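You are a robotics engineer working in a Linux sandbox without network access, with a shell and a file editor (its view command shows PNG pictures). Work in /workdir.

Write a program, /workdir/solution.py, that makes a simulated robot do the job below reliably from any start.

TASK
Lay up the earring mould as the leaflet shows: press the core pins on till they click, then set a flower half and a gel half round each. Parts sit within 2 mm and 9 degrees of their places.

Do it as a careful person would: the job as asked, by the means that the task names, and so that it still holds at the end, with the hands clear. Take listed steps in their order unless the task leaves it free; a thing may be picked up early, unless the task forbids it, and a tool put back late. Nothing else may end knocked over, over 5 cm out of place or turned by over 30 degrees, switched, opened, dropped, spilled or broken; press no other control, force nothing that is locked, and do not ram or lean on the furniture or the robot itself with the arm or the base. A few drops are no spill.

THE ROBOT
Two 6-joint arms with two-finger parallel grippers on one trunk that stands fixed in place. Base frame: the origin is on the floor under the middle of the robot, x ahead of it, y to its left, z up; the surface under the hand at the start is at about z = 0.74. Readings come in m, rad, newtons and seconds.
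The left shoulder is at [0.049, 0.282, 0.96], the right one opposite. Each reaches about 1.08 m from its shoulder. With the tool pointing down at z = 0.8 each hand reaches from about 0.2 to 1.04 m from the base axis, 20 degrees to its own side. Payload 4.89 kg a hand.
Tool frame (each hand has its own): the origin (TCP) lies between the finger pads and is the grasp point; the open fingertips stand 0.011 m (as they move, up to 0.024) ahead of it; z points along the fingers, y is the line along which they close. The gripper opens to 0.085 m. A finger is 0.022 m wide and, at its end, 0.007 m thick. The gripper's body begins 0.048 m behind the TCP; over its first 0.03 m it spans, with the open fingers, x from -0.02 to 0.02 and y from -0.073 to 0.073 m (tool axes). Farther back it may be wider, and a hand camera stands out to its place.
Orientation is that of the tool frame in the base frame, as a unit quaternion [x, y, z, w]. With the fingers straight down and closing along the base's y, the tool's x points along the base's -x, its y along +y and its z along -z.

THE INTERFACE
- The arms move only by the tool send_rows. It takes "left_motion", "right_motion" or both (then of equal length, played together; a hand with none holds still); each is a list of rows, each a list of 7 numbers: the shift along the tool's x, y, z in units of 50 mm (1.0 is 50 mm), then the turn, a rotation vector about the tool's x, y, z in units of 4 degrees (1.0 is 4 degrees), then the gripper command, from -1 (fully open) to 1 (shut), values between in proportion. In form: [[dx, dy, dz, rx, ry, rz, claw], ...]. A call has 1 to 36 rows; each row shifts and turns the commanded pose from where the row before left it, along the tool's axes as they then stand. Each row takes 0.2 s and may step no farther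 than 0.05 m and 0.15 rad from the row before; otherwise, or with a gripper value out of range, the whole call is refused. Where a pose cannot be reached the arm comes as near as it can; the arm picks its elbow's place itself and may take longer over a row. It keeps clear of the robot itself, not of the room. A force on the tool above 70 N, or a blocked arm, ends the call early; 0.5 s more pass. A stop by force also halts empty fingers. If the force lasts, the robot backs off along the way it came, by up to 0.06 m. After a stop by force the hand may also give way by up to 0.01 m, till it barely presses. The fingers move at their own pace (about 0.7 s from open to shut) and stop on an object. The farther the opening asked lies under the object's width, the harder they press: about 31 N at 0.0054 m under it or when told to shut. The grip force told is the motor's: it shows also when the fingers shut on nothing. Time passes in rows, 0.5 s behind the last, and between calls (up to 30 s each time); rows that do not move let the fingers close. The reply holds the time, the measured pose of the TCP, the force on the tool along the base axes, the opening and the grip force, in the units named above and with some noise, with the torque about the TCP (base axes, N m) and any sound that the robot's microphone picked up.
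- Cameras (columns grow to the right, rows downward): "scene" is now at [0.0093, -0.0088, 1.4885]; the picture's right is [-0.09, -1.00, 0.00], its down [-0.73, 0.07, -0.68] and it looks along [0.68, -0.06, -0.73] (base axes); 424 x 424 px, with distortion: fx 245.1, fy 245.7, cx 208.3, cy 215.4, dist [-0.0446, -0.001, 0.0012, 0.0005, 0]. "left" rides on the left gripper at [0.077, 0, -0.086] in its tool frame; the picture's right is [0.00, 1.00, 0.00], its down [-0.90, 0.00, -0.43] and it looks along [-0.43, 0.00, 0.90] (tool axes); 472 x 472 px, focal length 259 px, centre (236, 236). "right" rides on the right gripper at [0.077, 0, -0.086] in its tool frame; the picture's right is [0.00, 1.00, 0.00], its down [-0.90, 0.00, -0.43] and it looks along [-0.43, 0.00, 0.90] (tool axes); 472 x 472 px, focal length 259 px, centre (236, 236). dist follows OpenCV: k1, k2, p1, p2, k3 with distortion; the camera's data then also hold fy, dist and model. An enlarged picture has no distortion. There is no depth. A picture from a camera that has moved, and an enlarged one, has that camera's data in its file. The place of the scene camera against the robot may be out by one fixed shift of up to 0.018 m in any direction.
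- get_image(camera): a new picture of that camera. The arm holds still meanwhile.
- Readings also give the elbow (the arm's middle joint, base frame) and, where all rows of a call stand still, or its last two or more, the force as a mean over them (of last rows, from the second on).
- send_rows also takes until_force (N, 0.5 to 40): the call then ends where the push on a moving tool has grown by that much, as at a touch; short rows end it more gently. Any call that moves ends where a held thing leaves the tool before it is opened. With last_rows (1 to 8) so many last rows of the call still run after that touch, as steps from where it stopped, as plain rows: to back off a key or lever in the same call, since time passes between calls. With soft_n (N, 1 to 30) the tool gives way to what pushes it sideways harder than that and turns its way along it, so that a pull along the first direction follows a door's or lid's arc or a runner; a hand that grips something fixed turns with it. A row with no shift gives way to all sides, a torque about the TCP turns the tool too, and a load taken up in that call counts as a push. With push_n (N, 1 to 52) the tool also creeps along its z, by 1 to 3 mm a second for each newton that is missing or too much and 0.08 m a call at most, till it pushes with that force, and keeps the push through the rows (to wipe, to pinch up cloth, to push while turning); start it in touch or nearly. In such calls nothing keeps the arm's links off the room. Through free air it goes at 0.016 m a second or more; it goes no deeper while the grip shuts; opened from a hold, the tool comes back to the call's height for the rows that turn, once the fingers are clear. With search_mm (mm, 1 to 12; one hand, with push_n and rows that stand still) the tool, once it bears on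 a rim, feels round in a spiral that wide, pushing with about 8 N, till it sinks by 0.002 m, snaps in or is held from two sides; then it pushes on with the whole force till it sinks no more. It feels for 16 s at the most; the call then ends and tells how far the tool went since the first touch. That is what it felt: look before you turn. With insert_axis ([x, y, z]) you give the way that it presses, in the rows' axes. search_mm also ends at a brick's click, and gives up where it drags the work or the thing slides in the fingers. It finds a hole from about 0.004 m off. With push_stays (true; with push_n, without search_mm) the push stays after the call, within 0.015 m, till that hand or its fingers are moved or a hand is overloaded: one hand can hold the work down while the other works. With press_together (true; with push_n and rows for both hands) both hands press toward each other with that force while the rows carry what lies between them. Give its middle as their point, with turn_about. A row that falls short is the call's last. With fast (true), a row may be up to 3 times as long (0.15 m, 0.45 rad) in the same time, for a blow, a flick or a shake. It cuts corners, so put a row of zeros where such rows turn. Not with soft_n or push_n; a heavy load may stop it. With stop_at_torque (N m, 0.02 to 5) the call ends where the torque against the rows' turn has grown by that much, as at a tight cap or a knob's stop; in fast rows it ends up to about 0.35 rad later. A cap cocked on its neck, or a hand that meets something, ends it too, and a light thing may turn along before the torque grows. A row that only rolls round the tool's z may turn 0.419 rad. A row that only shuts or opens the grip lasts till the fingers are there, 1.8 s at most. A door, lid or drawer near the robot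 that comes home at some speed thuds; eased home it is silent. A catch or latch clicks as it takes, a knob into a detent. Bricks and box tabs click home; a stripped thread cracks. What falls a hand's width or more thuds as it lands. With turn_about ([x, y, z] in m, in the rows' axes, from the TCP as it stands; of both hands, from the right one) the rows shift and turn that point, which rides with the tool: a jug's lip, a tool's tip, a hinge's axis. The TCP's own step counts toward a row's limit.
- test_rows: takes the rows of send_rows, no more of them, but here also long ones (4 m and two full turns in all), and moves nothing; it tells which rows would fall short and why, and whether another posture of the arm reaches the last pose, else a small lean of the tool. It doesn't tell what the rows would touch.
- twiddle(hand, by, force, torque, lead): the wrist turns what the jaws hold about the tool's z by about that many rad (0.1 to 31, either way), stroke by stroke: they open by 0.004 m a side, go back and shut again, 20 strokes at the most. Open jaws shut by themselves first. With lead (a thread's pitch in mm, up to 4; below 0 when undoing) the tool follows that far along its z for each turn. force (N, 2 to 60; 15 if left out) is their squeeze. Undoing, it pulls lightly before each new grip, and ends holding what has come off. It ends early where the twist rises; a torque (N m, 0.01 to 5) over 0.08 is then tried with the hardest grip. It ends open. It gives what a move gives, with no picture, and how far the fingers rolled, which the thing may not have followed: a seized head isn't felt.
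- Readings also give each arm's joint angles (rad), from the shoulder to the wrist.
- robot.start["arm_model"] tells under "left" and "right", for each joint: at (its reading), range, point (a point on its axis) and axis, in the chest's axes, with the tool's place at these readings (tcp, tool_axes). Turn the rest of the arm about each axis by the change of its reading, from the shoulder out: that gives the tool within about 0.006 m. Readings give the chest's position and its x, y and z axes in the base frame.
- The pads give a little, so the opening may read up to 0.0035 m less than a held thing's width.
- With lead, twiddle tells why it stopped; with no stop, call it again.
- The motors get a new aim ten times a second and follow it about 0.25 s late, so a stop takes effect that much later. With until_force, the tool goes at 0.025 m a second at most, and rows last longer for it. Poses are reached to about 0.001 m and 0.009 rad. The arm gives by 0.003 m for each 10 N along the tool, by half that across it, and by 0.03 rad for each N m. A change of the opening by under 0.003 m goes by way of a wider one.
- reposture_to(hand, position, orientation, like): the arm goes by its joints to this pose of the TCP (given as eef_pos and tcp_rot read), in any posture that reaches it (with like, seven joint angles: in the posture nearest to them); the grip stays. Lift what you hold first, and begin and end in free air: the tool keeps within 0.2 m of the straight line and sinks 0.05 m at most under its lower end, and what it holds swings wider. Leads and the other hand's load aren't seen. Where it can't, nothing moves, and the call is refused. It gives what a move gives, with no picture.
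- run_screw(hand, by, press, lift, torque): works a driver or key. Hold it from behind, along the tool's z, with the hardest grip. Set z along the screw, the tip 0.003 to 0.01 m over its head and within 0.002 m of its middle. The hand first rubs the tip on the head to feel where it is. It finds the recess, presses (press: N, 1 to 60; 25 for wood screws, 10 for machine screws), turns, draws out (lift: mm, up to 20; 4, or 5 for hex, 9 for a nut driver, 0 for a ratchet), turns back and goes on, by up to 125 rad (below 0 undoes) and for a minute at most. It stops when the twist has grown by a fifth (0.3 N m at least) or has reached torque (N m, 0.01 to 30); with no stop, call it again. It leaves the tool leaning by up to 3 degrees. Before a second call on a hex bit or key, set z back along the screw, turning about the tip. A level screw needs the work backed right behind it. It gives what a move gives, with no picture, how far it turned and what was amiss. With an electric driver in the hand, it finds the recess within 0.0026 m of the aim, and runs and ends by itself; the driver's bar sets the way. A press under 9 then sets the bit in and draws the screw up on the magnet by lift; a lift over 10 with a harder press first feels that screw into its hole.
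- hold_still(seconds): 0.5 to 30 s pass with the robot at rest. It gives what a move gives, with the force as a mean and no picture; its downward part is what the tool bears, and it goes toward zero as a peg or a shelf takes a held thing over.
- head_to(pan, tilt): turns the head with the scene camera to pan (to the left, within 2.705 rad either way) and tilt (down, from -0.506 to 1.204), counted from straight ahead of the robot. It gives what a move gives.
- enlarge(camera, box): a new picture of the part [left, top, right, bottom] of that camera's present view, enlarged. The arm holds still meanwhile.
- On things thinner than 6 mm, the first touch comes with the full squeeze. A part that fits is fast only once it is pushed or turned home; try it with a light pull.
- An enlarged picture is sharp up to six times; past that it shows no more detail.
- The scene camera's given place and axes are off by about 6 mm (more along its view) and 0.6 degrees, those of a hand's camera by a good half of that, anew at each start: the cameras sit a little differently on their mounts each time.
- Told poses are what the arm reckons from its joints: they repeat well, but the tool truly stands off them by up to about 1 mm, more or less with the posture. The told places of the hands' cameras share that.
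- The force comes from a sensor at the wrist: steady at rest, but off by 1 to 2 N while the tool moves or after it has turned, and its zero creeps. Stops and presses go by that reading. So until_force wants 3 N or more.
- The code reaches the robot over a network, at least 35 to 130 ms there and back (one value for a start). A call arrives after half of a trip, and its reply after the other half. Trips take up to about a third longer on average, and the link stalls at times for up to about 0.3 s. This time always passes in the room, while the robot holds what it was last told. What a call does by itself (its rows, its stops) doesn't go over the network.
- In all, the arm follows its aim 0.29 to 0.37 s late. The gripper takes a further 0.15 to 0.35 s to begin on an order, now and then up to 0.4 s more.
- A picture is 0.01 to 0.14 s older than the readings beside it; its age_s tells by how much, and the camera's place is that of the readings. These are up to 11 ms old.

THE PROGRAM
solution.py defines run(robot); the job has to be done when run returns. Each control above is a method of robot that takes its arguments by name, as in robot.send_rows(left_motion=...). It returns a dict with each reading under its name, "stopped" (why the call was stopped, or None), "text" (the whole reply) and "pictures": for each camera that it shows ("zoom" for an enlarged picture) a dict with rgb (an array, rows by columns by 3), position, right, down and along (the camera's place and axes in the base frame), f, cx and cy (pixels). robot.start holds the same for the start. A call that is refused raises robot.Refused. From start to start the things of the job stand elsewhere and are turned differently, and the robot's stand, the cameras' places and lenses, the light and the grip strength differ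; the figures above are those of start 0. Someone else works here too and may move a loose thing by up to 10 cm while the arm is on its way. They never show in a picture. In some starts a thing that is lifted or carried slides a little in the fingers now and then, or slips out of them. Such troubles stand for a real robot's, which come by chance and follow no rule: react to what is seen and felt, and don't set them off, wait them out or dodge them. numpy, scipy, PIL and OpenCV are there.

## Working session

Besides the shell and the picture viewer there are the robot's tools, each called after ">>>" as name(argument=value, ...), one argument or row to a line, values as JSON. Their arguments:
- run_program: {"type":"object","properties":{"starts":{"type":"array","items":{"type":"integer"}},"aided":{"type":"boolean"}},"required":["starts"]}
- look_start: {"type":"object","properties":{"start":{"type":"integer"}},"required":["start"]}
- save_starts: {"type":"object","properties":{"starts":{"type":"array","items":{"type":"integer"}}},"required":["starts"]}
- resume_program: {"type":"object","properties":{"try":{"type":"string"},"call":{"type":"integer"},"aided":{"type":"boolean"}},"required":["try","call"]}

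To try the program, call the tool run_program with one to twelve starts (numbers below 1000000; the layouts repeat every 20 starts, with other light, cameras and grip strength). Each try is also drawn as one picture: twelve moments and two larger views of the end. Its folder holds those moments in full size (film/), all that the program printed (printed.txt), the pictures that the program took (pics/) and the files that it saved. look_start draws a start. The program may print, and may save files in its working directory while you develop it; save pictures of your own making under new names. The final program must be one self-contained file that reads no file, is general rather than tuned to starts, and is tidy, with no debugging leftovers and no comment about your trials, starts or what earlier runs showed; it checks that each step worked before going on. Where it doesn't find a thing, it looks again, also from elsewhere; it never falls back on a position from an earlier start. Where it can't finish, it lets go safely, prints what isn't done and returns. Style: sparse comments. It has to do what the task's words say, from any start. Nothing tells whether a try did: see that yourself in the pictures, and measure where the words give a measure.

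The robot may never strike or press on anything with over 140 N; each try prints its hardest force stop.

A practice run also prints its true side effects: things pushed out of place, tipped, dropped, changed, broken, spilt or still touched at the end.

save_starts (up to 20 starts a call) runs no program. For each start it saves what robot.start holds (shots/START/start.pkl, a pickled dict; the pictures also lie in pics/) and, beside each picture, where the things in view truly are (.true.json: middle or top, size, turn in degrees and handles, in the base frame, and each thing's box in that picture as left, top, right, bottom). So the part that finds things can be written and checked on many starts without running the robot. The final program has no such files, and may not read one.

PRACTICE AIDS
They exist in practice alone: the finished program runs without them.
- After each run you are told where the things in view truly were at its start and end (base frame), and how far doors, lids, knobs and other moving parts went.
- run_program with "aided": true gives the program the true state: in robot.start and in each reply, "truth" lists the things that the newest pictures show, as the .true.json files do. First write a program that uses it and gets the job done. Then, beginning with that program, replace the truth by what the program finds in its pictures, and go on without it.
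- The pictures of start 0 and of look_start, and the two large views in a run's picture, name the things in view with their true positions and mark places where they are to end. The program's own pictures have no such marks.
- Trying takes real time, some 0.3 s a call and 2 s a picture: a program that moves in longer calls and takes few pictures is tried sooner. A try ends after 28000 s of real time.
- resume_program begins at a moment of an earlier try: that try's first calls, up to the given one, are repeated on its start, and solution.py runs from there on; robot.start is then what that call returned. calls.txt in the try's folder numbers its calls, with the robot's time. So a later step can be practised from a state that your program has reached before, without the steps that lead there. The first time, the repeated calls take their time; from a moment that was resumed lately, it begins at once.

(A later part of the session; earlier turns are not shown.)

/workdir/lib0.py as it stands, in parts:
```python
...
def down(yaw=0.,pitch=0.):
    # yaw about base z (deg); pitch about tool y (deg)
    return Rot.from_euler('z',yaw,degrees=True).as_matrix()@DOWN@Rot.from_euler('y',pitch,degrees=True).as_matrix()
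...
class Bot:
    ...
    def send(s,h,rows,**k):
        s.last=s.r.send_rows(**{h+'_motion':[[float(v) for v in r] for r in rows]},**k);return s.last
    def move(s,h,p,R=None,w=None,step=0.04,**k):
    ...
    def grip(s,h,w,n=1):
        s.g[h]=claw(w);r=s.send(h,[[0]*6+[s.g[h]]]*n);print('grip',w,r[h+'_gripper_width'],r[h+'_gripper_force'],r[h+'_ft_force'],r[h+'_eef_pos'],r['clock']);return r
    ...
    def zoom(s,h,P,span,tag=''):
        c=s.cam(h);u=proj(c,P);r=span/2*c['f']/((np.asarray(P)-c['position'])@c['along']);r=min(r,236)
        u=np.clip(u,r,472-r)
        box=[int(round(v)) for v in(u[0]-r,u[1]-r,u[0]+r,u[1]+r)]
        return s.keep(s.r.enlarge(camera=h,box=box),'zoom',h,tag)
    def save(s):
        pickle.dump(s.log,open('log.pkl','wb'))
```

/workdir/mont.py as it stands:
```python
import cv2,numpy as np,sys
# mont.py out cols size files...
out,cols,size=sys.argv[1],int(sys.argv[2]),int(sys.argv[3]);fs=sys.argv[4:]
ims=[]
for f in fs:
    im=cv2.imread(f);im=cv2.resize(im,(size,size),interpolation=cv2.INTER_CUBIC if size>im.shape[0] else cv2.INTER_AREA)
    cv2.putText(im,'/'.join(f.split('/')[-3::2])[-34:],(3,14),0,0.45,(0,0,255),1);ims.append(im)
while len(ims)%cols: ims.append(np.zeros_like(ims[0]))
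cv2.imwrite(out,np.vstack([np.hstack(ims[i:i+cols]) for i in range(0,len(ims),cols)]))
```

View /workdir/m.png

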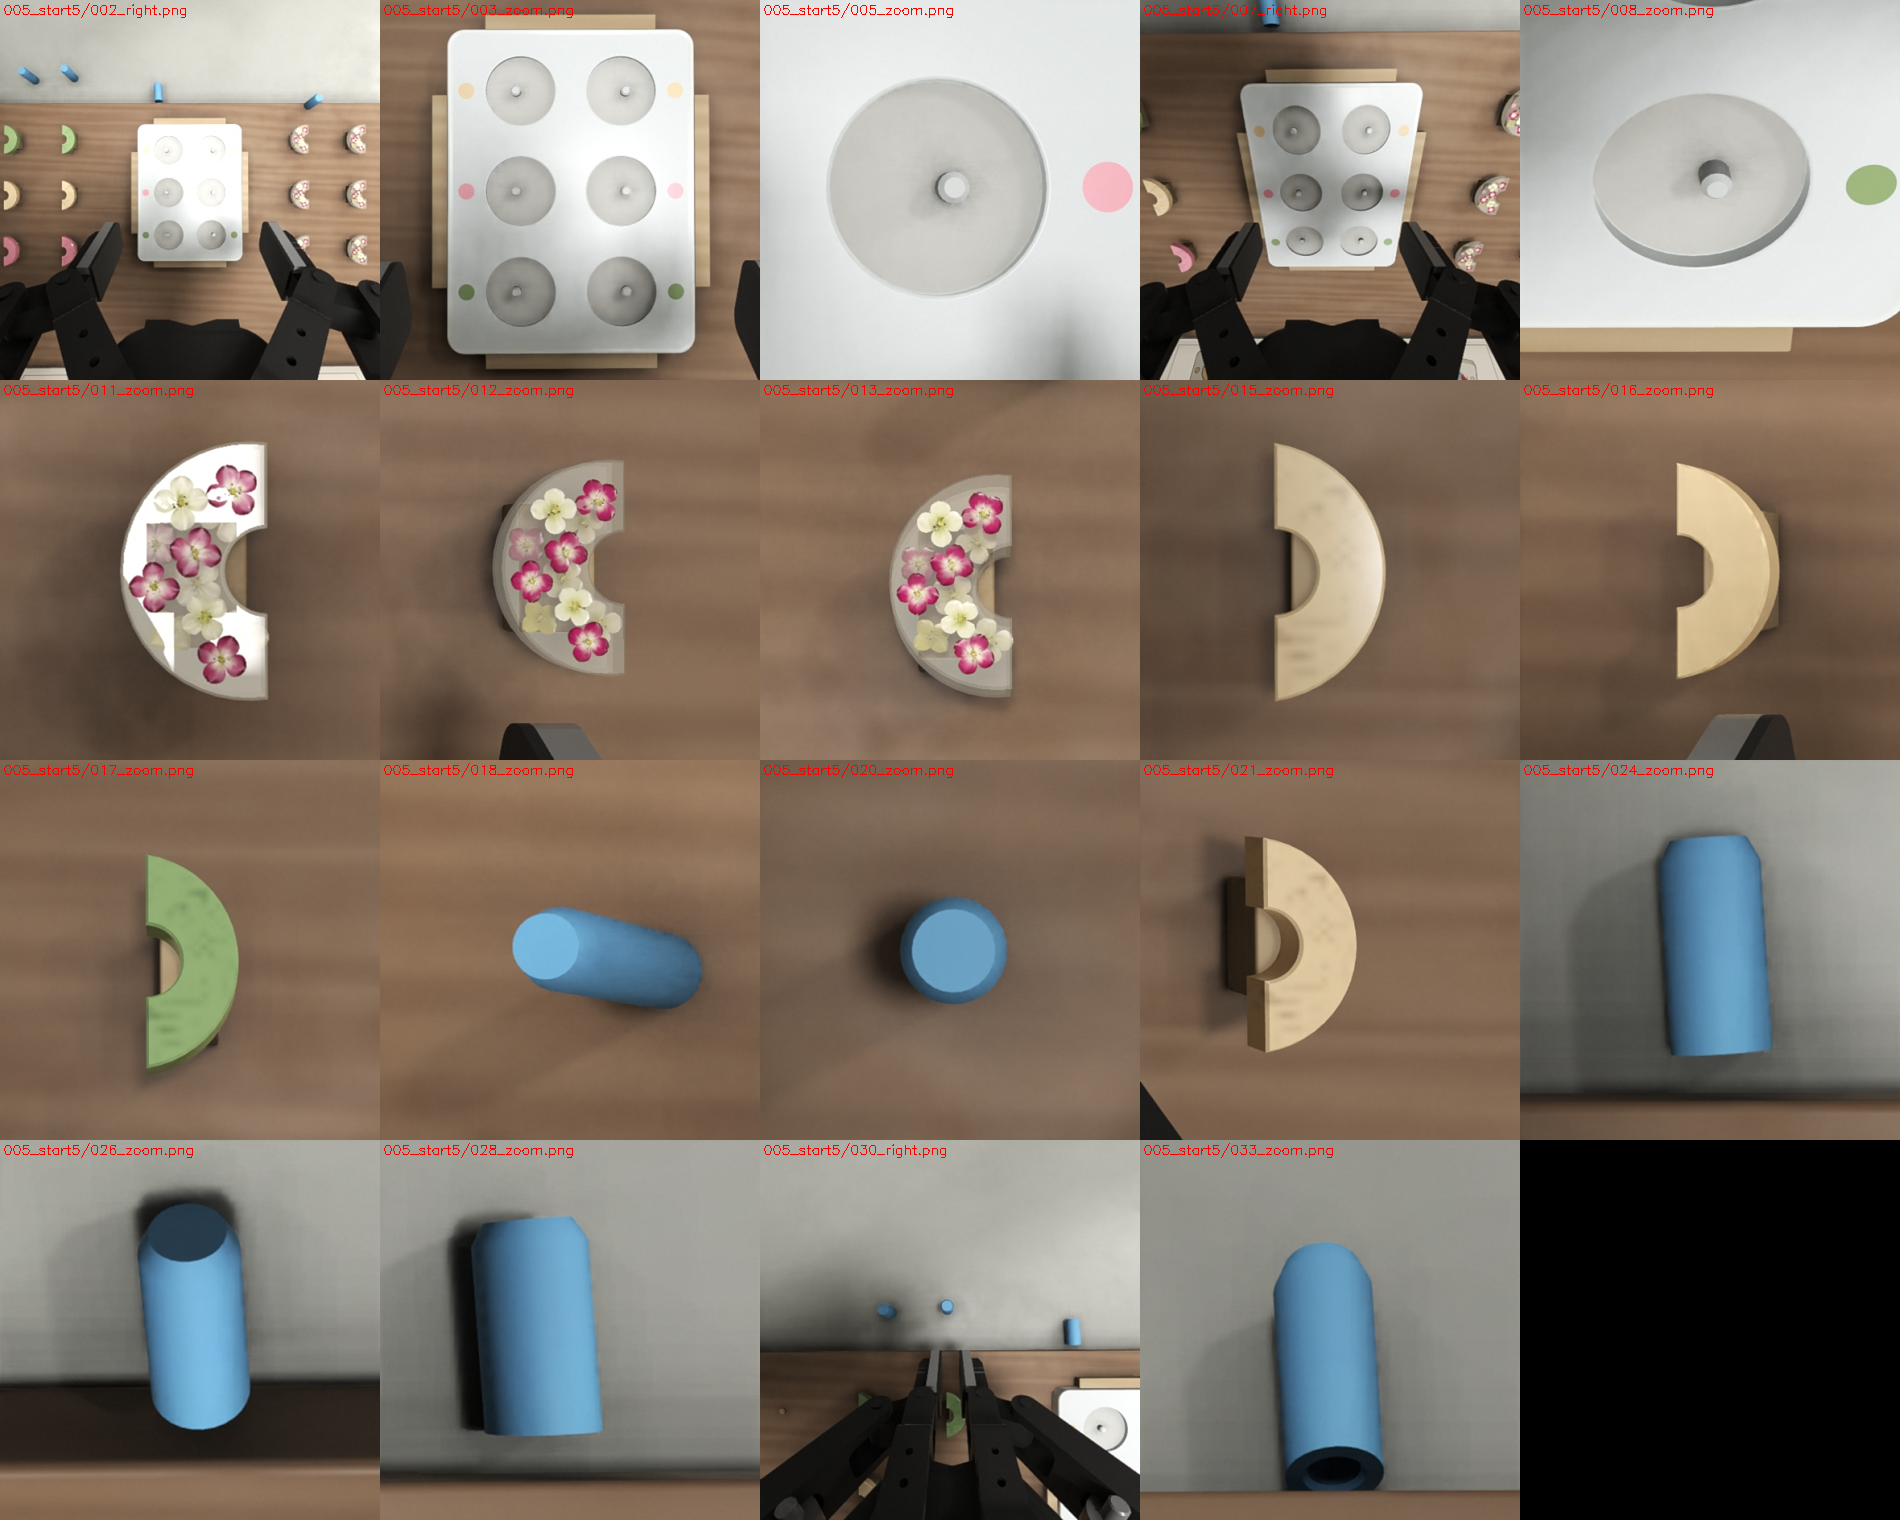

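```bash
cd /workdir; python3 - <<'E'
import pickle,numpy as np
from scipy.spatial.transform import Rotation as Rot
for s in range(0,20,2):
    d=pickle.load(open(f'shots/{s}/start.pkl','rb'))
    o=[]
    for h in('left','right'):
        c=d['pictures'][h];R=Rot.from_quat(d[h+'_tcp_rot']).as_matrix()
        o+=[np.round(R.T@(c['position']-d[h+'_eef_pos']),4),np.round(R.T@c['along'],3),c['f'],c['cx'],c['rgb'].shape[0],c.get('dist')]
    c=d['pictures']['scene']
    print(s,*o,'|',c['f'],c['rgb'].shape[:2],c.get('model'),c.get('dist'))
E
cat > e2.py <<'E'
def run(robot):
    b=Bot(robot);h='right'
    M=np.array([0.56,-0.075,0.764])
    for yaw,pitch,d in((0,25.7,.2),(0,0,.2),(90,0,.2),(90,25,.2),(0,45,.2),(-90,0,.2),(-90,25,.2),(0,-15,.2)):
        R=down(yaw,pitch);al=R@[-.4333,0,.9013];dn=R@[-.9013,0,-.4333]
        cp=M-d*(al-0.25*dn)
        b.move(h,cp-R@[0.077,0,-0.086],R);b.zoom(h,M,0.2,'cal')
        if pitch in(0,25.7): b.zoom(h,M+[0,.035,0],0.07,'cav')
    b.move(h,M+[0.026,0,.05],down(90,0))
    def show(t):
        r=b.last;print(t,r[h+'_eef_pos'],r[h+'_tcp_rot'],r[h+'_ft_force'],r[h+'_gripper_width'],r['stopped'],r['clock'])
    b.grip(h,0.035)
    g=b.g[h]
    for d in([0,0,0],[0,0,0],[.3,0,0],[.3,0,0],[.3,0,0],[-.3,0,0],[-.3,0,0],[-.3,0,0],[0,.3,0],[0,.3,0],[0,-.3,0],[0,-.3,0],[0,0,.3],[0,0,.3],[0,0,-.3],[0,0,-.3],[0,0,10],[0,0,0],[0,0,-10],[0,0,0],[0,0,20]):
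        b.send(h,[list(np.array(d)/50)+[0,0,0,g]]);show(d)
    b.send(h,[[0,0,.02,0,0,0,g]]*15,until_force=4);show('touch')
    print(b.last['text'][:200],'...',b.last['text'][-200:])
    for d in(0,.5,.5,.5,-.5,-.5,-.5,-.5,-.5,-.5,-.5,-.5):
        b.send(h,[[0,0,d/50,0,0,0,g]]+[[0]*6+[g]]*3);show(d)
    b.send(h,[[0,0,-.9,0,0,0,g]])
    b.save()
E
cat lib0.py e2.py > solution.py
```

```text
0 [ 0.0763  0.0002 -0.0861] [-0.433 -0.     0.902] 258.6 236.0 472 None [ 0.077  -0.0008 -0.0862] [-0.433 -0.     0.901] 258.6 236.0 472 None | 245.1 (424, 424) radial [-0.0446 -0.001   0.0012  0.0005  0.    ]
2 [ 0.0777  0.0006 -0.0861] [-0.429 -0.001  0.903] 258.6 236.0 472 None [ 0.0766  0.0007 -0.0861] [-0.43  -0.002  0.903] 258.6 236.0 472 None | 228.3 (424, 424) radial [-0.0446 -0.001   0.0012  0.0005  0.    ]
4 [ 0.0774  0.0009 -0.086 ] [-0.431  0.     0.902] 258.6 236.0 472 None [ 0.076   0.0006 -0.0859] [-0.43   0.     0.903] 258.6 236.0 472 None | 243.9 (424, 424) radial [-0.0446 -0.001   0.0012  0.0005  0.    ]
6 [ 0.0756  0.0006 -0.086 ] [-0.429 -0.001  0.903] 258.6 236.0 472 None [ 0.0766 -0.0007 -0.086 ] [-0.43  -0.001  0.903] 258.6 236.0 472 None | 208.1 (424, 424) radial [-0.0446 -0.001   0.0012  0.0005  0.    ]
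8 [ 0.0775  0.0001 -0.0864] [-0.43  -0.001  0.903] 258.6 236.0 472 None [ 0.0772  0.0003 -0.0862] [-0.43  -0.     0.903] 258.6 236.0 472 None | 201.8 (424, 424) radial [-0.0446 -0.001   0.0012  0.0005  0.    ]
10 [ 0.0765 -0.0011 -0.0857] [-0.432 -0.002  0.902] 258.6 236.0 472 None [ 0.0778 -0.0006 -0.0861] [-0.432 -0.002  0.902] 258.6 236.0 472 None | 222.2 (424, 424) radial [-0.0446 -0.001   0.0012  0.0005  0.    ]
12 [ 0.0781 -0.0003 -0.086 ] [-0.431 -0.001  0.902] 258.6 236.0 472 None [ 0.0772  0.001  -0.0864] [-0.43  -0.002  0.903] 258.6 236.0 472 None | 220.1 (424, 424) radial [-0.0446 -0.001   0.0012  0.0005  0.    ]
14 [ 0.0769  0.001  -0.0861] [-0.43  -0.001  0.903] 258.6 236.0 472 None [ 0.0764 -0.0002 -0.0861] [-0.43   0.001  0.903] 258.6 236.0 472 None | 228.6 (424, 424) radial [-0.0446 -0.001   0.0012  0.0005  0.    ]
16 [ 0.0761 -0.0006 -0.086 ] [-0.43   0.002  0.903] 258.6 236.0 472 None [ 0.0772 -0.0006 -0.0859] [-0.43   0.002  0.903] 258.6 236.0 472 None | 204.1 (424, 424) radial [-0.0446 -0.001   0.0012  0.0005  0.    ]
18 [ 0.0773 -0.0008 -0.0861] [-0.43   0.     0.903] 258.6 236.0 472 None [ 0.0773  0.0005 -0.0863] [-0.43   0.     0.903] 258.6 236.0 472 None | 208.9 (424, 424) radial [-0.0446 -0.001   0.0012  0.0005  0.    ]
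```

>>> run_program(
  starts=[5],
  aided=true,
)

```text
start 5: the program ran to its end; ended at 65 s after 57 calls; force stops 0; side effects: none; picture: runs/006_start5/film.png
truly, at the start (base frame, m): flower half middle [0.495, 0.13, 0.763], turned -90.0 degrees; beige gel half middle [0.563, -0.222, 0.763], turned -90.0 degrees; flower half middle [0.495, 0.06, 0.763], turned -90.0 degrees; beige gel half middle [0.563, -0.292, 0.763], turned -90.0 degrees; flower half middle [0.563, 0.13, 0.763], turned -90.0 degrees; pink gel half middle [0.631, -0.222, 0.763], turned -90.0 degrees; flower half middle [0.563, 0.06, 0.763], turned -90.0 degrees; pink gel half middle [0.631, -0.292, 0.763], turned -90.0 degrees; flower half middle [0.631, 0.13, 0.763], turned -90.0 degrees; green gel half middle [0.495, -0.222, 0.763], turned -90.0 degrees; flower half middle [0.631, 0.06, 0.763], turned -90.0 degrees; green gel half middle [0.495, -0.292, 0.763], turned -90.0 degrees; core pin middle [0.429, -0.116, 0.745], turned 93.0 degrees; core pin middle [0.653, 0.241, 0.763], turned -70.0 degrees; core pin middle [0.535, -0.346, 0.763], turned 100.0 degrees; core pin middle [0.449, 0.077, 0.763], turned 162.0 degrees
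truly, at the end (base frame, m): flower half middle [0.495, 0.13, 0.763], turned -90.0 degrees; flower half middle [0.495, 0.06, 0.763], turned -90.0 degrees; flower half middle [0.563, 0.13, 0.763], turned -90.0 degrees; flower half middle [0.563, 0.06, 0.763], turned -90.0 degrees; flower half middle [0.631, 0.13, 0.763], turned -90.0 degrees; flower half middle [0.631, 0.06, 0.763], turned -90.0 degrees; core pin middle [0.429, -0.116, 0.745], turned 93.0 degrees; core pin middle [0.653, 0.241, 0.763], turned -70.0 degrees; core pin middle [0.449, 0.077, 0.763], turned 162.0 degrees; earring mould middle [0.56, -0.075, 0.758], turned -90.0 degrees; earring board middle [0.71, -0.075, 0.75], turned -90.0 degrees; earring leaflet middle [0.874, -0.075, 0.885], turned -90.0 degrees; green t-shirt middle [0.609, 0.441, 0.775], its own corners (two of the hem, then the upper outer ends) [[0.529, 0.446, 0.742], [0.606, 0.464, 0.742], [0.627, 0.341, 0.741], [0.549, 0.513, 0.743]], the middle of its top edge [0.702, 0.388, 0.742], 18% lying open; cream middle [0.537, 0.63, 0.757], turned -90.0 degrees

[0, 0, -0.3] [0.5857, -0.0749, 0.8135] [-0.706, 0.708, 0.002, 0.003] [1.9, -3.4, -1.1] 0.0351 None 38.4
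[0, 0, -0.3] [0.5857, -0.0749, 0.8135] [-0.706, 0.708, 0.002, 0.003] [2.1, -3.1, -1.4] 0.0351 None 39.3
[0, 0, 10] [0.5858, -0.075, 0.8042] [-0.706, 0.708, 0.002, 0.003] [1.5, -3.3, -0.4] 0.0351 None 40.1
[0, 0, 0] [0.5857, -0.0751, 0.8042] [-0.706, 0.708, 0.002, 0.003] [1.7, -3.9, -0.5] 0.0351 None 41.0
[0, 0, -10] [0.5856, -0.0752, 0.8137] [-0.706, 0.708, 0.002, 0.003] [1.4, -3.2, -0.8] 0.0351 None 41.8
[0, 0, 0] [0.5857, -0.0751, 0.8136] [-0.706, 0.708, 0.002, 0.003] [1.6, -3.4, -0.5] 0.0351 None 42.6
[0, 0, 20] [0.5857, -0.075, 0.7937] [-0.706, 0.708, 0.002, 0.002] [1.5, -3.5, -0.4] 0.0351 None 43.6
touch [0.5859, -0.075, 0.7858] [-0.706, 0.708, 0.002, 0.003] [-0.1, -0.1, 0.4] 0.0351 stopped in row 11 (right hand): the force on the tool changed by as much as was asked; the commanded pose now lies on the row's line, as far along as the tool got 46.5
clock: 46.5
left_eef_pos: [0.6419, 0.3031, 1.0475]
left_tcp_rot: [0.0, 1.0, 0.0, 0.0]
left_ft_force: [-0.3, -0.1, -0.6]
left_moment: [0.0, -0.05, -0.01]
left_gripper_width: 0.0852
left_gripper_force:  ... , 1.0]]
head pan, tilt: [-0.07, 0.97]
stopped in row 11 (right hand): the force on the tool changed by as much as was asked; the commanded pose now lies on the row's line, as far along as the tool got
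0 [0.5859, -0.075, 0.7858] [-0.706, 0.708, 0.002, 0.003] [0.1, 0.1, 0.0] 0.0351 None 47.9
0.5 [0.5859, -0.075, 0.7858] [-0.706, 0.708, 0.002, 0.003] [-0.3, 0.0, -0.2] 0.0351 None 49.4
0.5 [0.586, -0.075, 0.7857] [-0.706, 0.708, 0.002, 0.003] [-0.3, 0.2, 2.5] 0.0351 None 50.8
0.5 [0.586, -0.075, 0.7857] [-0.706, 0.708, 0.002, 0.003] [-0.5, 0.2, 2.2] 0.0351 None 52.3
-0.5 [0.586, -0.075, 0.7857] [-0.706, 0.708, 0.002, 0.003] [-0.4, 0.1, 2.2] 0.0351 None 53.7
-0.5 [0.586, -0.075, 0.7857] [-0.706, 0.708, 0.002, 0.003] [-0.3, 0.3, 2.5] 0.0351 None 55.2
-0.5 [0.586, -0.075, 0.7858] [-0.706, 0.708, 0.002, 0.003] [-0.4, 0.2, 0.1] 0.0351 None 56.6
-0.5 [0.586, -0.075, 0.7858] [-0.706, 0.708, 0.002, 0.003] [-0.5, 0.3, 0.0] 0.0351 None 58.1
-0.5 [0.5861, -0.0751, 0.7872] [-0.706, 0.708, 0.002, 0.003] [0.3, 0.2, -0.1] 0.0351 None 59.5
-0.5 [0.5861, -0.0751, 0.7872] [-0.706, 0.708, 0.002, 0.003] [0.2, 0.4, -0.5] 0.0351 None 61.0
-0.5 [0.5861, -0.0749, 0.7879] [-0.706, 0.708, 0.002, 0.003] [-0.4, -0.1, -0.3] 0.0351 None 62.4
-0.5 [0.5861, -0.0749, 0.7879] [-0.706, 0.708, 0.002, 0.003] [-0.2, -0.1, -0.5] 0.0351 None 63.8
```

```bash
cd /workdir; head -26 runs/006_start5/printed.txt | cut -c1-170; python3 mont.py m.png 6 300 $(ls runs/006_start5/pics/*.png | grep -v 000_)
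```

```text
move right [ 0.6422 -0.075   0.8531] err mm [ 0.03 -0.1   1.1 ] deg [ 0.05 -0.05  0.22] None [0.3, 0.0, -1.4] 0.0852 2.5
move right [ 0.5954 -0.075   0.8799] err mm [ 0.5   0.2  -1.43] deg [ 0.    0.11 -0.23] None [0.3, -0.3, 0.7] 0.0852 4.9
move right [ 0.56   -0.0396  0.8799] err mm [-0.1   0.8  -0.63] deg [-0.24 -0.08  0.32] None [1.2, -3.8, -0.6] 0.0852 8.1
move right [0.56   0.0061 0.8541] err mm [0.3  0.02 0.3 ] deg [ 0.17  0.11 -0.27] None [3.1, -3.9, -1.8] 0.0852 9.7
move right [ 0.667  -0.075   0.8209] err mm [-0.31  0.1  -0.14] deg [ 0.   -0.23  0.  ] None [0.7, 0.5, -2.2] 0.0852 12.8
move right [ 0.56   -0.1104  0.8799] err mm [ 0.6  -0.8   0.57] deg [-0.    0.32 -0.16] None [0.2, 3.1, 0.9] 0.0852 16.1
move right [ 0.56   -0.1561  0.8541] err mm [-0.6   0.28  0.1 ] deg [ 0.   -0.51  0.05] None [-0.9, 3.2, 1.0] 0.0852 17.7
move right [ 0.5642 -0.075   0.8851] err mm [0.8  0.5  0.26] deg [-0.13  0.18  0.1 ] None [-0.2, -0.9, 1.4] 0.0852 21.0
move right [ 0.586 -0.075  0.814] err mm [-0.4 -0.1 -0.5] deg [ 0.41 -0.08 -0.16] None [1.9, -3.4, -0.7] 0.0852 24.3
grip 0.035 0.0351 0.0 [2.7, -3.2, -0.5] [0.5856, -0.0751, 0.8136] 25.7
[0, 0, 0] [0.5856, -0.0751, 0.8136] [-0.706, 0.708, 0.002, 0.003] [2.1, -3.0, -0.5] 0.0351 None 26.6
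[0, 0, 0] [0.5856, -0.0751, 0.8136] [-0.706, 0.708, 0.002, 0.003] [2.4, -3.4, -0.4] 0.0351 None 27.4
[0.3, 0, 0] [0.5856, -0.0751, 0.8136] [-0.706, 0.708, 0.002, 0.003] [2.4, -3.6, -0.6] 0.0351 None 28.3
[0.3, 0, 0] [0.5856, -0.0751, 0.8136] [-0.706, 0.708, 0.002, 0.003] [2.2, -3.4, -0.4] 0.0351 None 29.1
[0.3, 0, 0] [0.5857, -0.0762, 0.8134] [-0.706, 0.708, 0.002, 0.003] [1.4, -3.1, -0.7] 0.0351 None 29.9
[-0.3, 0, 0] [0.5857, -0.0762, 0.8134] [-0.706, 0.708, 0.002, 0.003] [1.3, -3.0, -0.6] 0.0351 None 30.8
[-0.3, 0, 0] [0.5857, -0.0749, 0.8134] [-0.706, 0.708, 0.002, 0.003] [1.6, -3.0, -1.2] 0.0351 None 31.6
[-0.3, 0, 0] [0.5857, -0.0749, 0.8135] [-0.706, 0.708, 0.002, 0.003] [2.1, -3.1, -0.8] 0.0351 None 32.5
[0, 0.3, 0] [0.5857, -0.0749, 0.8135] [-0.706, 0.708, 0.002, 0.003] [2.1, -3.3, -0.8] 0.0351 None 33.3
[0, 0.3, 0] [0.5857, -0.0749, 0.8135] [-0.706, 0.708, 0.002, 0.003] [1.6, -3.3, -1.0] 0.0351 None 34.2
[0, -0.3, 0] [0.5857, -0.0749, 0.8135] [-0.706, 0.708, 0.002, 0.003] [2.3, -3.0, -0.9] 0.0351 None 35.0
[0, -0.3, 0] [0.5857, -0.0749, 0.8135] [-0.706, 0.708, 0.002, 0.003] [1.7, -2.8, -0.5] 0.0351 None 35.9
[0, 0, 0.3] [0.5857, -0.0749, 0.8135] [-0.706, 0.708, 0.002, 0.003] [1.9, -3.1, -0.9] 0.0351 None 36.7
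[0, 0, 0.3] [0.5857, -0.0749, 0.8135] [-0.706, 0.708, 0.002, 0.003] [1.9, -3.3, -0.7] 0.0351 None 37.6
[0, 0, -0.3] [0.5857, -0.0749, 0.8135] [-0.706, 0.708, 0.002, 0.003] [1.9, -3.4, -1.1] 0.0351 None 38.4
[0, 0, -0.3] [0.5857, -0.0749, 0.8135] [-0.706, 0.708, 0.002, 0.003] [2.1, -3.1, -1.4] 0.0351 None 39.3
```

View /workdir/m.png

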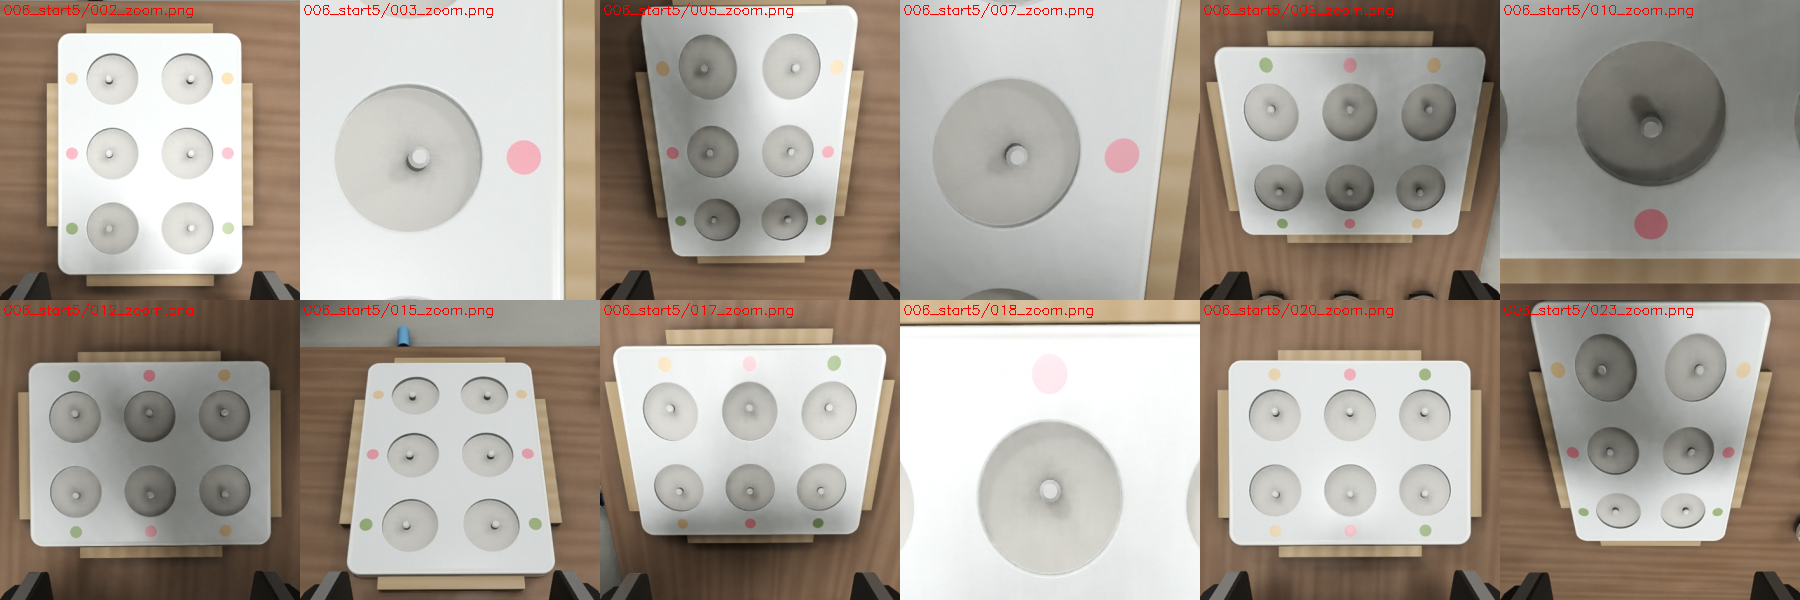

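```bash
cd /workdir; cat > e3.py <<'E'
def run(robot):
    h='right'
    p=np.array(robot.start[h+'_eef_pos']);R=Rot.from_quat(robot.start[h+'_tcp_rot']).as_matrix()
    def go(poses,**k):
        nonlocal p,R
        rows=[]
        for q,S in poses:
            rows.append([float(v) for v in list(R.T@(q-p)/.05)+list(np.degrees(Rot.from_matrix(R.T@S).as_rotvec())/4)+[0.]]);p,R=q,S
        r=robot.send_rows(right_motion=rows,**k)
        return np.r_[(np.array(r[h+'_eef_pos'])-p)*1000,np.degrees(Rot.from_matrix(Rot.from_quat(r[h+'_tcp_rot']).as_matrix()@R.T).as_rotvec())],r
    T=np.array([.586,-.075,.83]);p0=p.copy()
    print(np.round(go([(p0+(T-p0)*t,down(90*t)) for t in np.linspace(0,1,14)[1:]])[0],2))
    rng=np.random.default_rng(0)
    for n,s in((1,1.2),(1,1.6),(1,2),(1,2.5),(1,3),(1,4),(1,6),(1,10),(1,20),(3,1.2),(3,2.5),(3,4),(3,10)):
        E=[]
        for i in range(3):
            d=rng.normal(size=3);d*=s/1000/np.linalg.norm(d)
            for sg in(1,-1):
                E.append(go([(p+sg*d*(j+1),R) for j in range(n)])[0])
        E=np.array(E);print(n,s,np.round(np.linalg.norm(E[:,:3],axis=1),2),np.round(E.mean(0),2))
E
cat lib0.py e3.py > solution.py
```

```text
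(no output)
```

>>> run_program(
  starts=[8],
  aided=true,
)

```text
start 8: the program ran to its end; ended at 83 s after 79 calls; force stops 0; side effects: none; picture: runs/007_start8/film.png
truly, at the start (base frame, m): beige gel half middle [0.563, -0.322, 0.763], turned -90.0 degrees; beige gel half middle [0.563, -0.392, 0.763], turned -90.0 degrees; pink gel half middle [0.631, -0.322, 0.763], turned -90.0 degrees; pink gel half middle [0.631, -0.392, 0.763], turned -90.0 degrees; core pin middle [0.729, 0.078, 0.763], turned 129.0 degrees; core pin middle [0.615, -0.365, 0.763], turned -102.0 degrees; green t-shirt middle [0.609, 0.341, 0.775], its own corners (two of the hem, then the upper outer ends) [[0.529, 0.346, 0.742], [0.606, 0.364, 0.742], [0.627, 0.241, 0.741], [0.549, 0.413, 0.743]], the middle of its top edge [0.702, 0.288, 0.742], 18% lying open; earring leaflet middle [0.874, -0.175, 0.885], turned -90.0 degrees; earring board middle [0.71, -0.175, 0.75], turned -90.0 degrees; earring mould middle [0.56, -0.175, 0.758], turned -90.0 degrees; cream middle [0.537, 0.53, 0.757], turned -90.0 degrees; tray middle [0.655, 0.583, 0.751], turned -90.0 degrees; glove pack middle [0.537, 0.63, 0.751], turned -86.0 degrees; linen cloth middle [0.54, -0.629, 0.756], its own corners [[0.61, -0.727, 0.741], [0.561, -0.642, 0.741], [0.483, -0.55, 0.741], [0.423, -0.629, 0.741]], 26% lying open; folded green t-shirt middle [0.35, 0.557, 0.771], turned -89.0 degrees
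truly, at the end (base frame, m): flower half middle [0.495, -0.04, 0.763], turned -90.0 degrees; flower half middle [0.563, 0.03, 0.763], turned -90.0 degrees; flower half middle [0.563, -0.04, 0.763], turned -90.0 degrees; flower half middle [0.631, 0.03, 0.763], turned -90.0 degrees; flower half middle [0.631, -0.04, 0.763], turned -90.0 degrees; core pin middle [0.729, 0.078, 0.763], turned 129.0 degrees; core pin middle [0.534, 0.111, 0.763], turned -126.0 degrees; earring mould middle [0.56, -0.175, 0.758], turned -90.0 degrees; earring board middle [0.71, -0.175, 0.75], turned -90.0 degrees; green t-shirt middle [0.609, 0.341, 0.775], its own corners (two of the hem, then the upper outer ends) [[0.529, 0.346, 0.742], [0.606, 0.364, 0.742], [0.627, 0.241, 0.741], [0.549, 0.413, 0.743]], the middle of its top edge [0.702, 0.288, 0.742], 18% lying open; earring leaflet middle [0.874, -0.175, 0.885], turned -90.0 degrees; cream middle [0.537, 0.53, 0.757], turned -90.0 degrees; tray middle [0.655, 0.583, 0.751], turned -90.0 degrees; glove pack middle [0.537, 0.63, 0.751], turned -86.0 degrees; folded green t-shirt middle [0.35, 0.557, 0.771], turned -89.0 degrees
[-0.2   0.4  -0.4  -0.08  0.08  0.16]
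1 1.2 [0.9  0.49 0.34 0.44 0.28 0.7 ] [-0.25  0.25  0.03 -0.08  0.08  0.  ]
1 1.6 [0.45 0.68 0.51 0.41 0.6  0.62] [-0.37  0.12 -0.13 -0.08  0.08  0.  ]
1 2 [0.56 0.67 0.22 0.24 0.96 0.46] [-0.39  0.11  0.16 -0.08  0.08  0.  ]
1 2.5 [0.93 0.1  0.54 0.22 0.93 0.17] [-0.23 -0.05  0.21 -0.08  0.08  0.  ]
1 3 [0.44 0.3  0.6  0.32 0.23 0.3 ] [-0.14  0.02  0.18 -0.08  0.08  0.  ]
1 4 [0.12 0.37 0.49 0.55 0.53 0.51] [-0.21 -0.15  0.1  -0.08  0.08  0.  ]
1 6 [0.66 0.42 0.92 0.36 0.22 0.55] [-0.24  0.06  0.12 -0.07  0.09  0.  ]
1 10 [0.37 0.37 0.61 0.62 0.41 0.32] [-0.28 -0.07  0.01 -0.07  0.12  0.  ]
1 20 [0.65 0.93 0.64 0.49 0.72 0.42] [-0.34 -0.04  0.26 -0.04  0.15  0.03]
3 1.2 [0.08 0.83 0.34 0.58 0.41 0.86] [-0.37 -0.02  0.17 -0.08  0.08  0.  ]
3 2.5 [0.42 0.92 0.42 0.55 0.42 0.64] [-0.32  0.1   0.08 -0.07  0.09  0.  ]
3 4 [0.41 0.62 0.19 0.71 0.31 0.51] [-0.3   0.02 -0.06 -0.07  0.09  0.  ]
3 10 [0.56 0.66 0.46 0.52 0.43 0.51] [-0.4  -0.03 -0.09 -0.05  0.14  0.  ]
```

```bash
cd /workdir; python3 - <<'E'
s=open('e3.py').read()
s=s[:s.index("    rng=")]+'''    for ax in range(3):
        o=[];prev=None
        for st in [.1]*25+[-.1]*35+[.4]*10+[-.4]*7+[-.2]:
            e,r=go([(p+np.eye(3)[ax]*st/1000,R)])
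            m=np.round((np.array(r[h+'_eef_pos'])-T)*1000,1)
            if prev is None or np.abs(m-prev).max()>.15: o.append('%.1f:%s'%((p-T)[ax]*1000,m.tolist()));prev=m
        print(ax,' '.join(o))
'''
open('e4.py','w').write(s)
E
cat lib0.py e4.py > solution.py
```

```text
(no output)
```

>>> run_program(
  starts=[8],
  aided=true,
)

```text
start 8: the program ran to its end; ended at 212 s after 235 calls; force stops 0; side effects: none; picture: runs/008_start8/film.png
truly, at the start (base frame, m): beige gel half middle [0.563, -0.322, 0.763], turned -90.0 degrees; beige gel half middle [0.563, -0.392, 0.763], turned -90.0 degrees; pink gel half middle [0.631, -0.322, 0.763], turned -90.0 degrees; pink gel half middle [0.631, -0.392, 0.763], turned -90.0 degrees; core pin middle [0.729, 0.078, 0.763], turned 129.0 degrees; core pin middle [0.615, -0.365, 0.763], turned -102.0 degrees; green t-shirt middle [0.609, 0.341, 0.775], its own corners (two of the hem, then the upper outer ends) [[0.529, 0.346, 0.742], [0.606, 0.364, 0.742], [0.627, 0.241, 0.741], [0.549, 0.413, 0.743]], the middle of its top edge [0.702, 0.288, 0.742], 18% lying open; earring leaflet middle [0.874, -0.175, 0.885], turned -90.0 degrees; earring board middle [0.71, -0.175, 0.75], turned -90.0 degrees; earring mould middle [0.56, -0.175, 0.758], turned -90.0 degrees; cream middle [0.537, 0.53, 0.757], turned -90.0 degrees; tray middle [0.655, 0.583, 0.751], turned -90.0 degrees; glove pack middle [0.537, 0.63, 0.751], turned -86.0 degrees; linen cloth middle [0.54, -0.629, 0.756], its own corners [[0.61, -0.727, 0.741], [0.561, -0.642, 0.741], [0.483, -0.55, 0.741], [0.423, -0.629, 0.741]], 26% lying open; folded green t-shirt middle [0.35, 0.557, 0.771], turned -89.0 degrees
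truly, at the end (base frame, m): flower half middle [0.495, -0.04, 0.763], turned -90.0 degrees; flower half middle [0.563, 0.03, 0.763], turned -90.0 degrees; flower half middle [0.563, -0.04, 0.763], turned -90.0 degrees; flower half middle [0.631, 0.03, 0.763], turned -90.0 degrees; flower half middle [0.631, -0.04, 0.763], turned -90.0 degrees; core pin middle [0.729, 0.078, 0.763], turned 129.0 degrees; core pin middle [0.534, 0.111, 0.763], turned -126.0 degrees; earring mould middle [0.56, -0.175, 0.758], turned -90.0 degrees; earring board middle [0.71, -0.175, 0.75], turned -90.0 degrees; green t-shirt middle [0.609, 0.341, 0.775], its own corners (two of the hem, then the upper outer ends) [[0.529, 0.346, 0.742], [0.606, 0.364, 0.742], [0.627, 0.241, 0.741], [0.549, 0.413, 0.743]], the middle of its top edge [0.702, 0.288, 0.742], 18% lying open; earring leaflet middle [0.874, -0.175, 0.885], turned -90.0 degrees; cream middle [0.537, 0.53, 0.757], turned -90.0 degrees; tray middle [0.655, 0.583, 0.751], turned -90.0 degrees; glove pack middle [0.537, 0.63, 0.751], turned -86.0 degrees; folded green t-shirt middle [0.35, 0.557, 0.771], turned -89.0 degrees
[-0.8  -0.2  -0.3   0.16 -0.    0.  ]
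0 0.1:[-0.7, -0.5, 0.0] 0.3:[-0.3, 0.4, 0.1] 0.5:[0.6, 0.2, -0.1] 1.6:[1.3, -0.1, 0.0] 2.4:[2.2, -0.4, 0.0] 2.1:[1.6, 0.0, -0.1] 1.1:[0.6, 0.3, 0.1] 0.0:[-0.8, -0.5, 0.0] -1.0:[-1.7, 0.0, 0.0] -0.6:[-0.6, -0.5, 0.0] 0.6:[0.5, 0.3, 0.0] 1.4:[1.3, -0.2, 0.1] 2.6:[2.5, -0.4, 0.0] 2.2:[1.5, 0.0, 0.0] 1.0:[0.6, 0.1, 0.0] 0.0:[-0.6, 0.5, 0.2]
1 0.1:[-0.5, 0.4, 0.1] 1.2:[-0.1, 1.4, 0.1] 2.3:[0.2, 2.4, 0.1] 1.9:[-0.2, 1.5, 0.0] 0.9:[-0.3, 0.6, 0.0] -0.2:[-0.7, -0.4, 0.0] 0.2:[-0.5, 0.6, 0.0] 1.4:[-0.1, 1.5, 0.1] 2.6:[0.2, 2.4, -0.1] 3.0:[-0.7, 2.8, 0.0] 1.8:[0.1, 1.5, -0.1] 0.6:[-0.5, 0.5, 0.0]
2 0.1:[-0.5, 0.5, 0.0] 0.6:[-0.4, 0.5, 0.8] 1.6:[-0.4, 0.6, 1.9] 2.5:[-0.3, 0.5, 3.1] 2.2:[-0.4, 0.4, 1.9] 1.1:[-0.5, 0.5, 0.9] 0.1:[-0.4, 0.6, 0.0] -0.9:[-0.5, 0.6, -1.0] -0.2:[-0.5, 0.5, 0.1] 0.6:[-0.4, 0.5, 0.9] 1.8:[-0.4, 0.4, 1.9] 2.6:[-0.3, 0.4, 2.9] 1.8:[-0.3, 0.7, 1.7] 1.0:[-0.4, 0.6, 0.8] 0.0:[-0.5, 0.4, -0.2]
```

```bash
cd /workdir; cat > geo.py <<'E'
import pickle,numpy as np,cv2
from scipy.spatial.transform import Rotation as Rot
from scipy.optimize import least_squares
class V:
    def __init__(s,c,cal=np.zeros(6)):
        s.c=c;s.rgb=c['rgb'];R=Rot.from_matrix(np.array([c['right'],c['down'],c['along']]).T).as_matrix()
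        s.p=c['position']+R@cal[:3];s.R=R@Rot.from_rotvec(cal[3:6]).as_matrix();s.f=c['f'];s.cc=np.array([c['cx'],c['cy']])-0.5
    def proj(s,P):
        q=(np.asarray(P)-s.p)@s.R;return s.cc+s.f*q[...,:2]/q[...,2:]
    def rect(s,C,half,res):
        a=np.arange(-half,half+res/2,res);X,Y=np.meshgrid(a,a,indexing='ij')
        u=s.proj(np.asarray(C)+np.stack([X,Y,0*X],-1)).astype(np.float32)
        return cv2.remap(s.rgb,u[...,0],u[...,1],cv2.INTER_CUBIC),X,Y
def dot(v,C):
    C=np.array(C,float)
    for half in(.009,.006,.006):
        im,X,Y=v.rect(C,half,.0002);im=im.astype(float)
        ch=im-im.mean(2,keepdims=True);r=np.hypot(X,Y)
        ch-=np.median(ch[(r>half*.85)&(r<half)],0);s=np.linalg.norm(ch,axis=2)*(r<half)
        m=(s>np.percentile(s,93)*.5).astype(np.uint8)
        n,l,st,ce=cv2.connectedComponentsWithStats(m);k=1+np.argmax(st[1:,4]);m=l==k
        C=C+[X[m].mean(),Y[m].mean(),0]
    return v.proj(C),np.sqrt(m.sum()/np.pi)*.2
if __name__=='__main__':
    L=pickle.load(open('runs/006_start5/log.pkl','rb'))
    M=np.array([.56,-.075,.764]);G=np.array([[i,j,0] for i in(-1,0,1) for j in(-1,1)])
    cs=[l['pic'] for l in L if l['tag']=='cal']
    U=[]
    for c in cs:
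        o=[dot(V(c),M+g*[.052,.054,0]) for g in G];U.append([a for a,b in o]);print(np.round([b for a,b in o],2))
    U=np.array(U)
    def res(x):
        P=x[6:9]+(G*[x[10],x[11],0])@Rot.from_euler('z',x[9]).as_matrix().T
        return np.array([V(c,x).proj(P) for c in cs])-U
    r=least_squares(lambda x:res(x).ravel(),np.r_[np.zeros(6),M,0,.052,.054],loss='soft_l1',f_scale=.5,x_scale=1e-3)
    print(np.round(r.x*1000,2));e=res(r.x);print(np.round(e.mean(1),2).tolist(),np.round(e.std(1),2).tolist())
    np.save('cal5.npy',r.x)
E
python3 geo.py
```

```text
[3.92 3.93 3.95 3.91 3.88 3.91]
[3.98 3.97 3.98 3.97 3.86 3.88]
[3.98 3.96 3.98 3.96 3.92 3.86]
[3.95 3.96 3.93 3.98 5.97 3.9 ]
[3.89 3.9  3.92 3.93 3.83 3.87]
[3.95 4.   3.97 4.03 3.86 3.92]
[3.98 3.95 4.03 3.94 3.89 3.88]
[3.99 3.97 3.98 3.95 3.81 3.81]
[-9.3000e-01  6.4800e+00 -2.9630e+01  3.2900e+00  3.7500e+00  4.5000e-01
  5.6055e+02 -7.4200e+01  7.6254e+02  4.1100e+00  5.7860e+01  6.0080e+01]
[[-0.03, 0.33], [-0.07, -0.33], [-0.19, -0.24], [0.49, 3.01], [0.58, -0.05], [0.38, 0.43], [-0.92, -0.31], [-0.05, 0.13]] [[0.12, 0.13], [0.08, 0.04], [0.1, 0.06], [1.08, 6.78], [0.17, 0.22], [0.13, 0.14], [0.21, 0.11], [0.17, 0.11]]
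```

```bash
cd /workdir; cat > geo2.py <<'E'
from geo import *
np.set_printoptions(suppress=True,linewidth=150)
L=pickle.load(open('runs/006_start5/log.pkl','rb'));L5=pickle.load(open('runs/005_start5/log.pkl','rb'))
M=np.array([.56,-.075,.764]);G=np.array([[i,j,0] for i in(-1,0,1) for j in(-1,1)])
cs=[l['pic'] for l in L if l['tag']=='cal'];del cs[3];cs+=[L5[1]['pic'],L5[3]['pic']]
U=np.array([[dot(V(c),M+g*[.052,.054,0])[0] for g in G] for c in cs])
def res(x):
    P=x[6:9]+(G*[x[10],x[11],0])@Rot.from_euler('z',x[9]).as_matrix().T
    return np.array([V(c,x).proj(P) for c in cs])-U
r=least_squares(lambda x:res(x).ravel(),np.r_[np.zeros(6),M,0,.052,.054],loss='soft_l1',f_scale=.5,x_scale=1e-3)
print(np.round(r.x*1000,2));e=res(r.x);print(np.round(e.mean(1),2).tolist(),np.round(e.std(1),2).tolist())
for sp in ([.052,.054],):
    r=least_squares(lambda x:res(np.r_[x,sp]).ravel(),np.r_[np.zeros(6),M,0],loss='soft_l1',f_scale=.5,x_scale=1e-3)
    print(np.round(r.x*1000,2));e=res(np.r_[r.x,sp]);print(np.round(e.mean(1),2).tolist(),np.round(e.std(1),2).tolist())
x=r.x;np.save('cal5.npy',x);M=x[6:9]
def grid(im,half,res,step):
    im=cv2.resize(im,(900,900),interpolation=cv2.INTER_CUBIC)[...,::-1].copy();n=int(half/step)
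    k=900/(2*half+res)
    for i in range(-n,n+1):
        for j in range(-n,n+1): cv2.circle(im,(int(450+i*step*k),int(450+j*step*k)),2 if i%5==0 and j%5==0 else 0,(0,0,255),-1)
    return im
a=grid(V(cs[0],x).rect(M,.095,.0004)[0],.095,.0004,.002)
b=grid(V(L5[2]['pic'],x).rect(M+[0,.026,0],.022,.0001)[0],.022,.0001,.001)
c=grid(V(L5[5]['pic'],x).rect(M+[.003,.135,.0015],.022,.0001)[0],.022,.0001,.001)
d=grid(V(L5[8]['pic'],x).rect(M+[.003,-.147,.0015],.022,.0001)[0],.022,.0001,.001)
cv2.imwrite('m.png',np.vstack([np.hstack([a,b]),np.hstack([c,d])]))
E
python3 geo2.py
```

```text
[ -0.73   0.73  -7.23   2.18   2.35   4.06 560.53 -74.22 762.7    0.17  52.18  54.2 ]
[[0.1, 0.38], [-0.15, -0.3], [-0.06, -0.17], [0.77, -0.13], [0.36, 0.33], [-0.99, -0.23], [-0.1, 0.14], [-0.0, 0.13], [-0.07, -0.23]] [[0.06, 0.08], [0.05, 0.04], [0.09, 0.06], [0.11, 0.18], [0.17, 0.18], [0.16, 0.11], [0.19, 0.06], [0.05, 0.06], [0.15, 0.15]]
[ -0.73   0.43  -6.57   1.52   2.33   4.08 560.5  -74.22 762.72   0.15]
[[0.1, 0.29], [-0.16, -0.38], [-0.01, -0.21], [0.77, -0.23], [0.32, 0.3], [-1.04, -0.27], [-0.11, 0.07], [-0.01, 0.39], [-0.07, 0.01]] [[0.05, 0.08], [0.07, 0.05], [0.09, 0.1], [0.11, 0.19], [0.17, 0.22], [0.16, 0.1], [0.18, 0.06], [0.16, 0.1], [0.14, 0.17]]
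```

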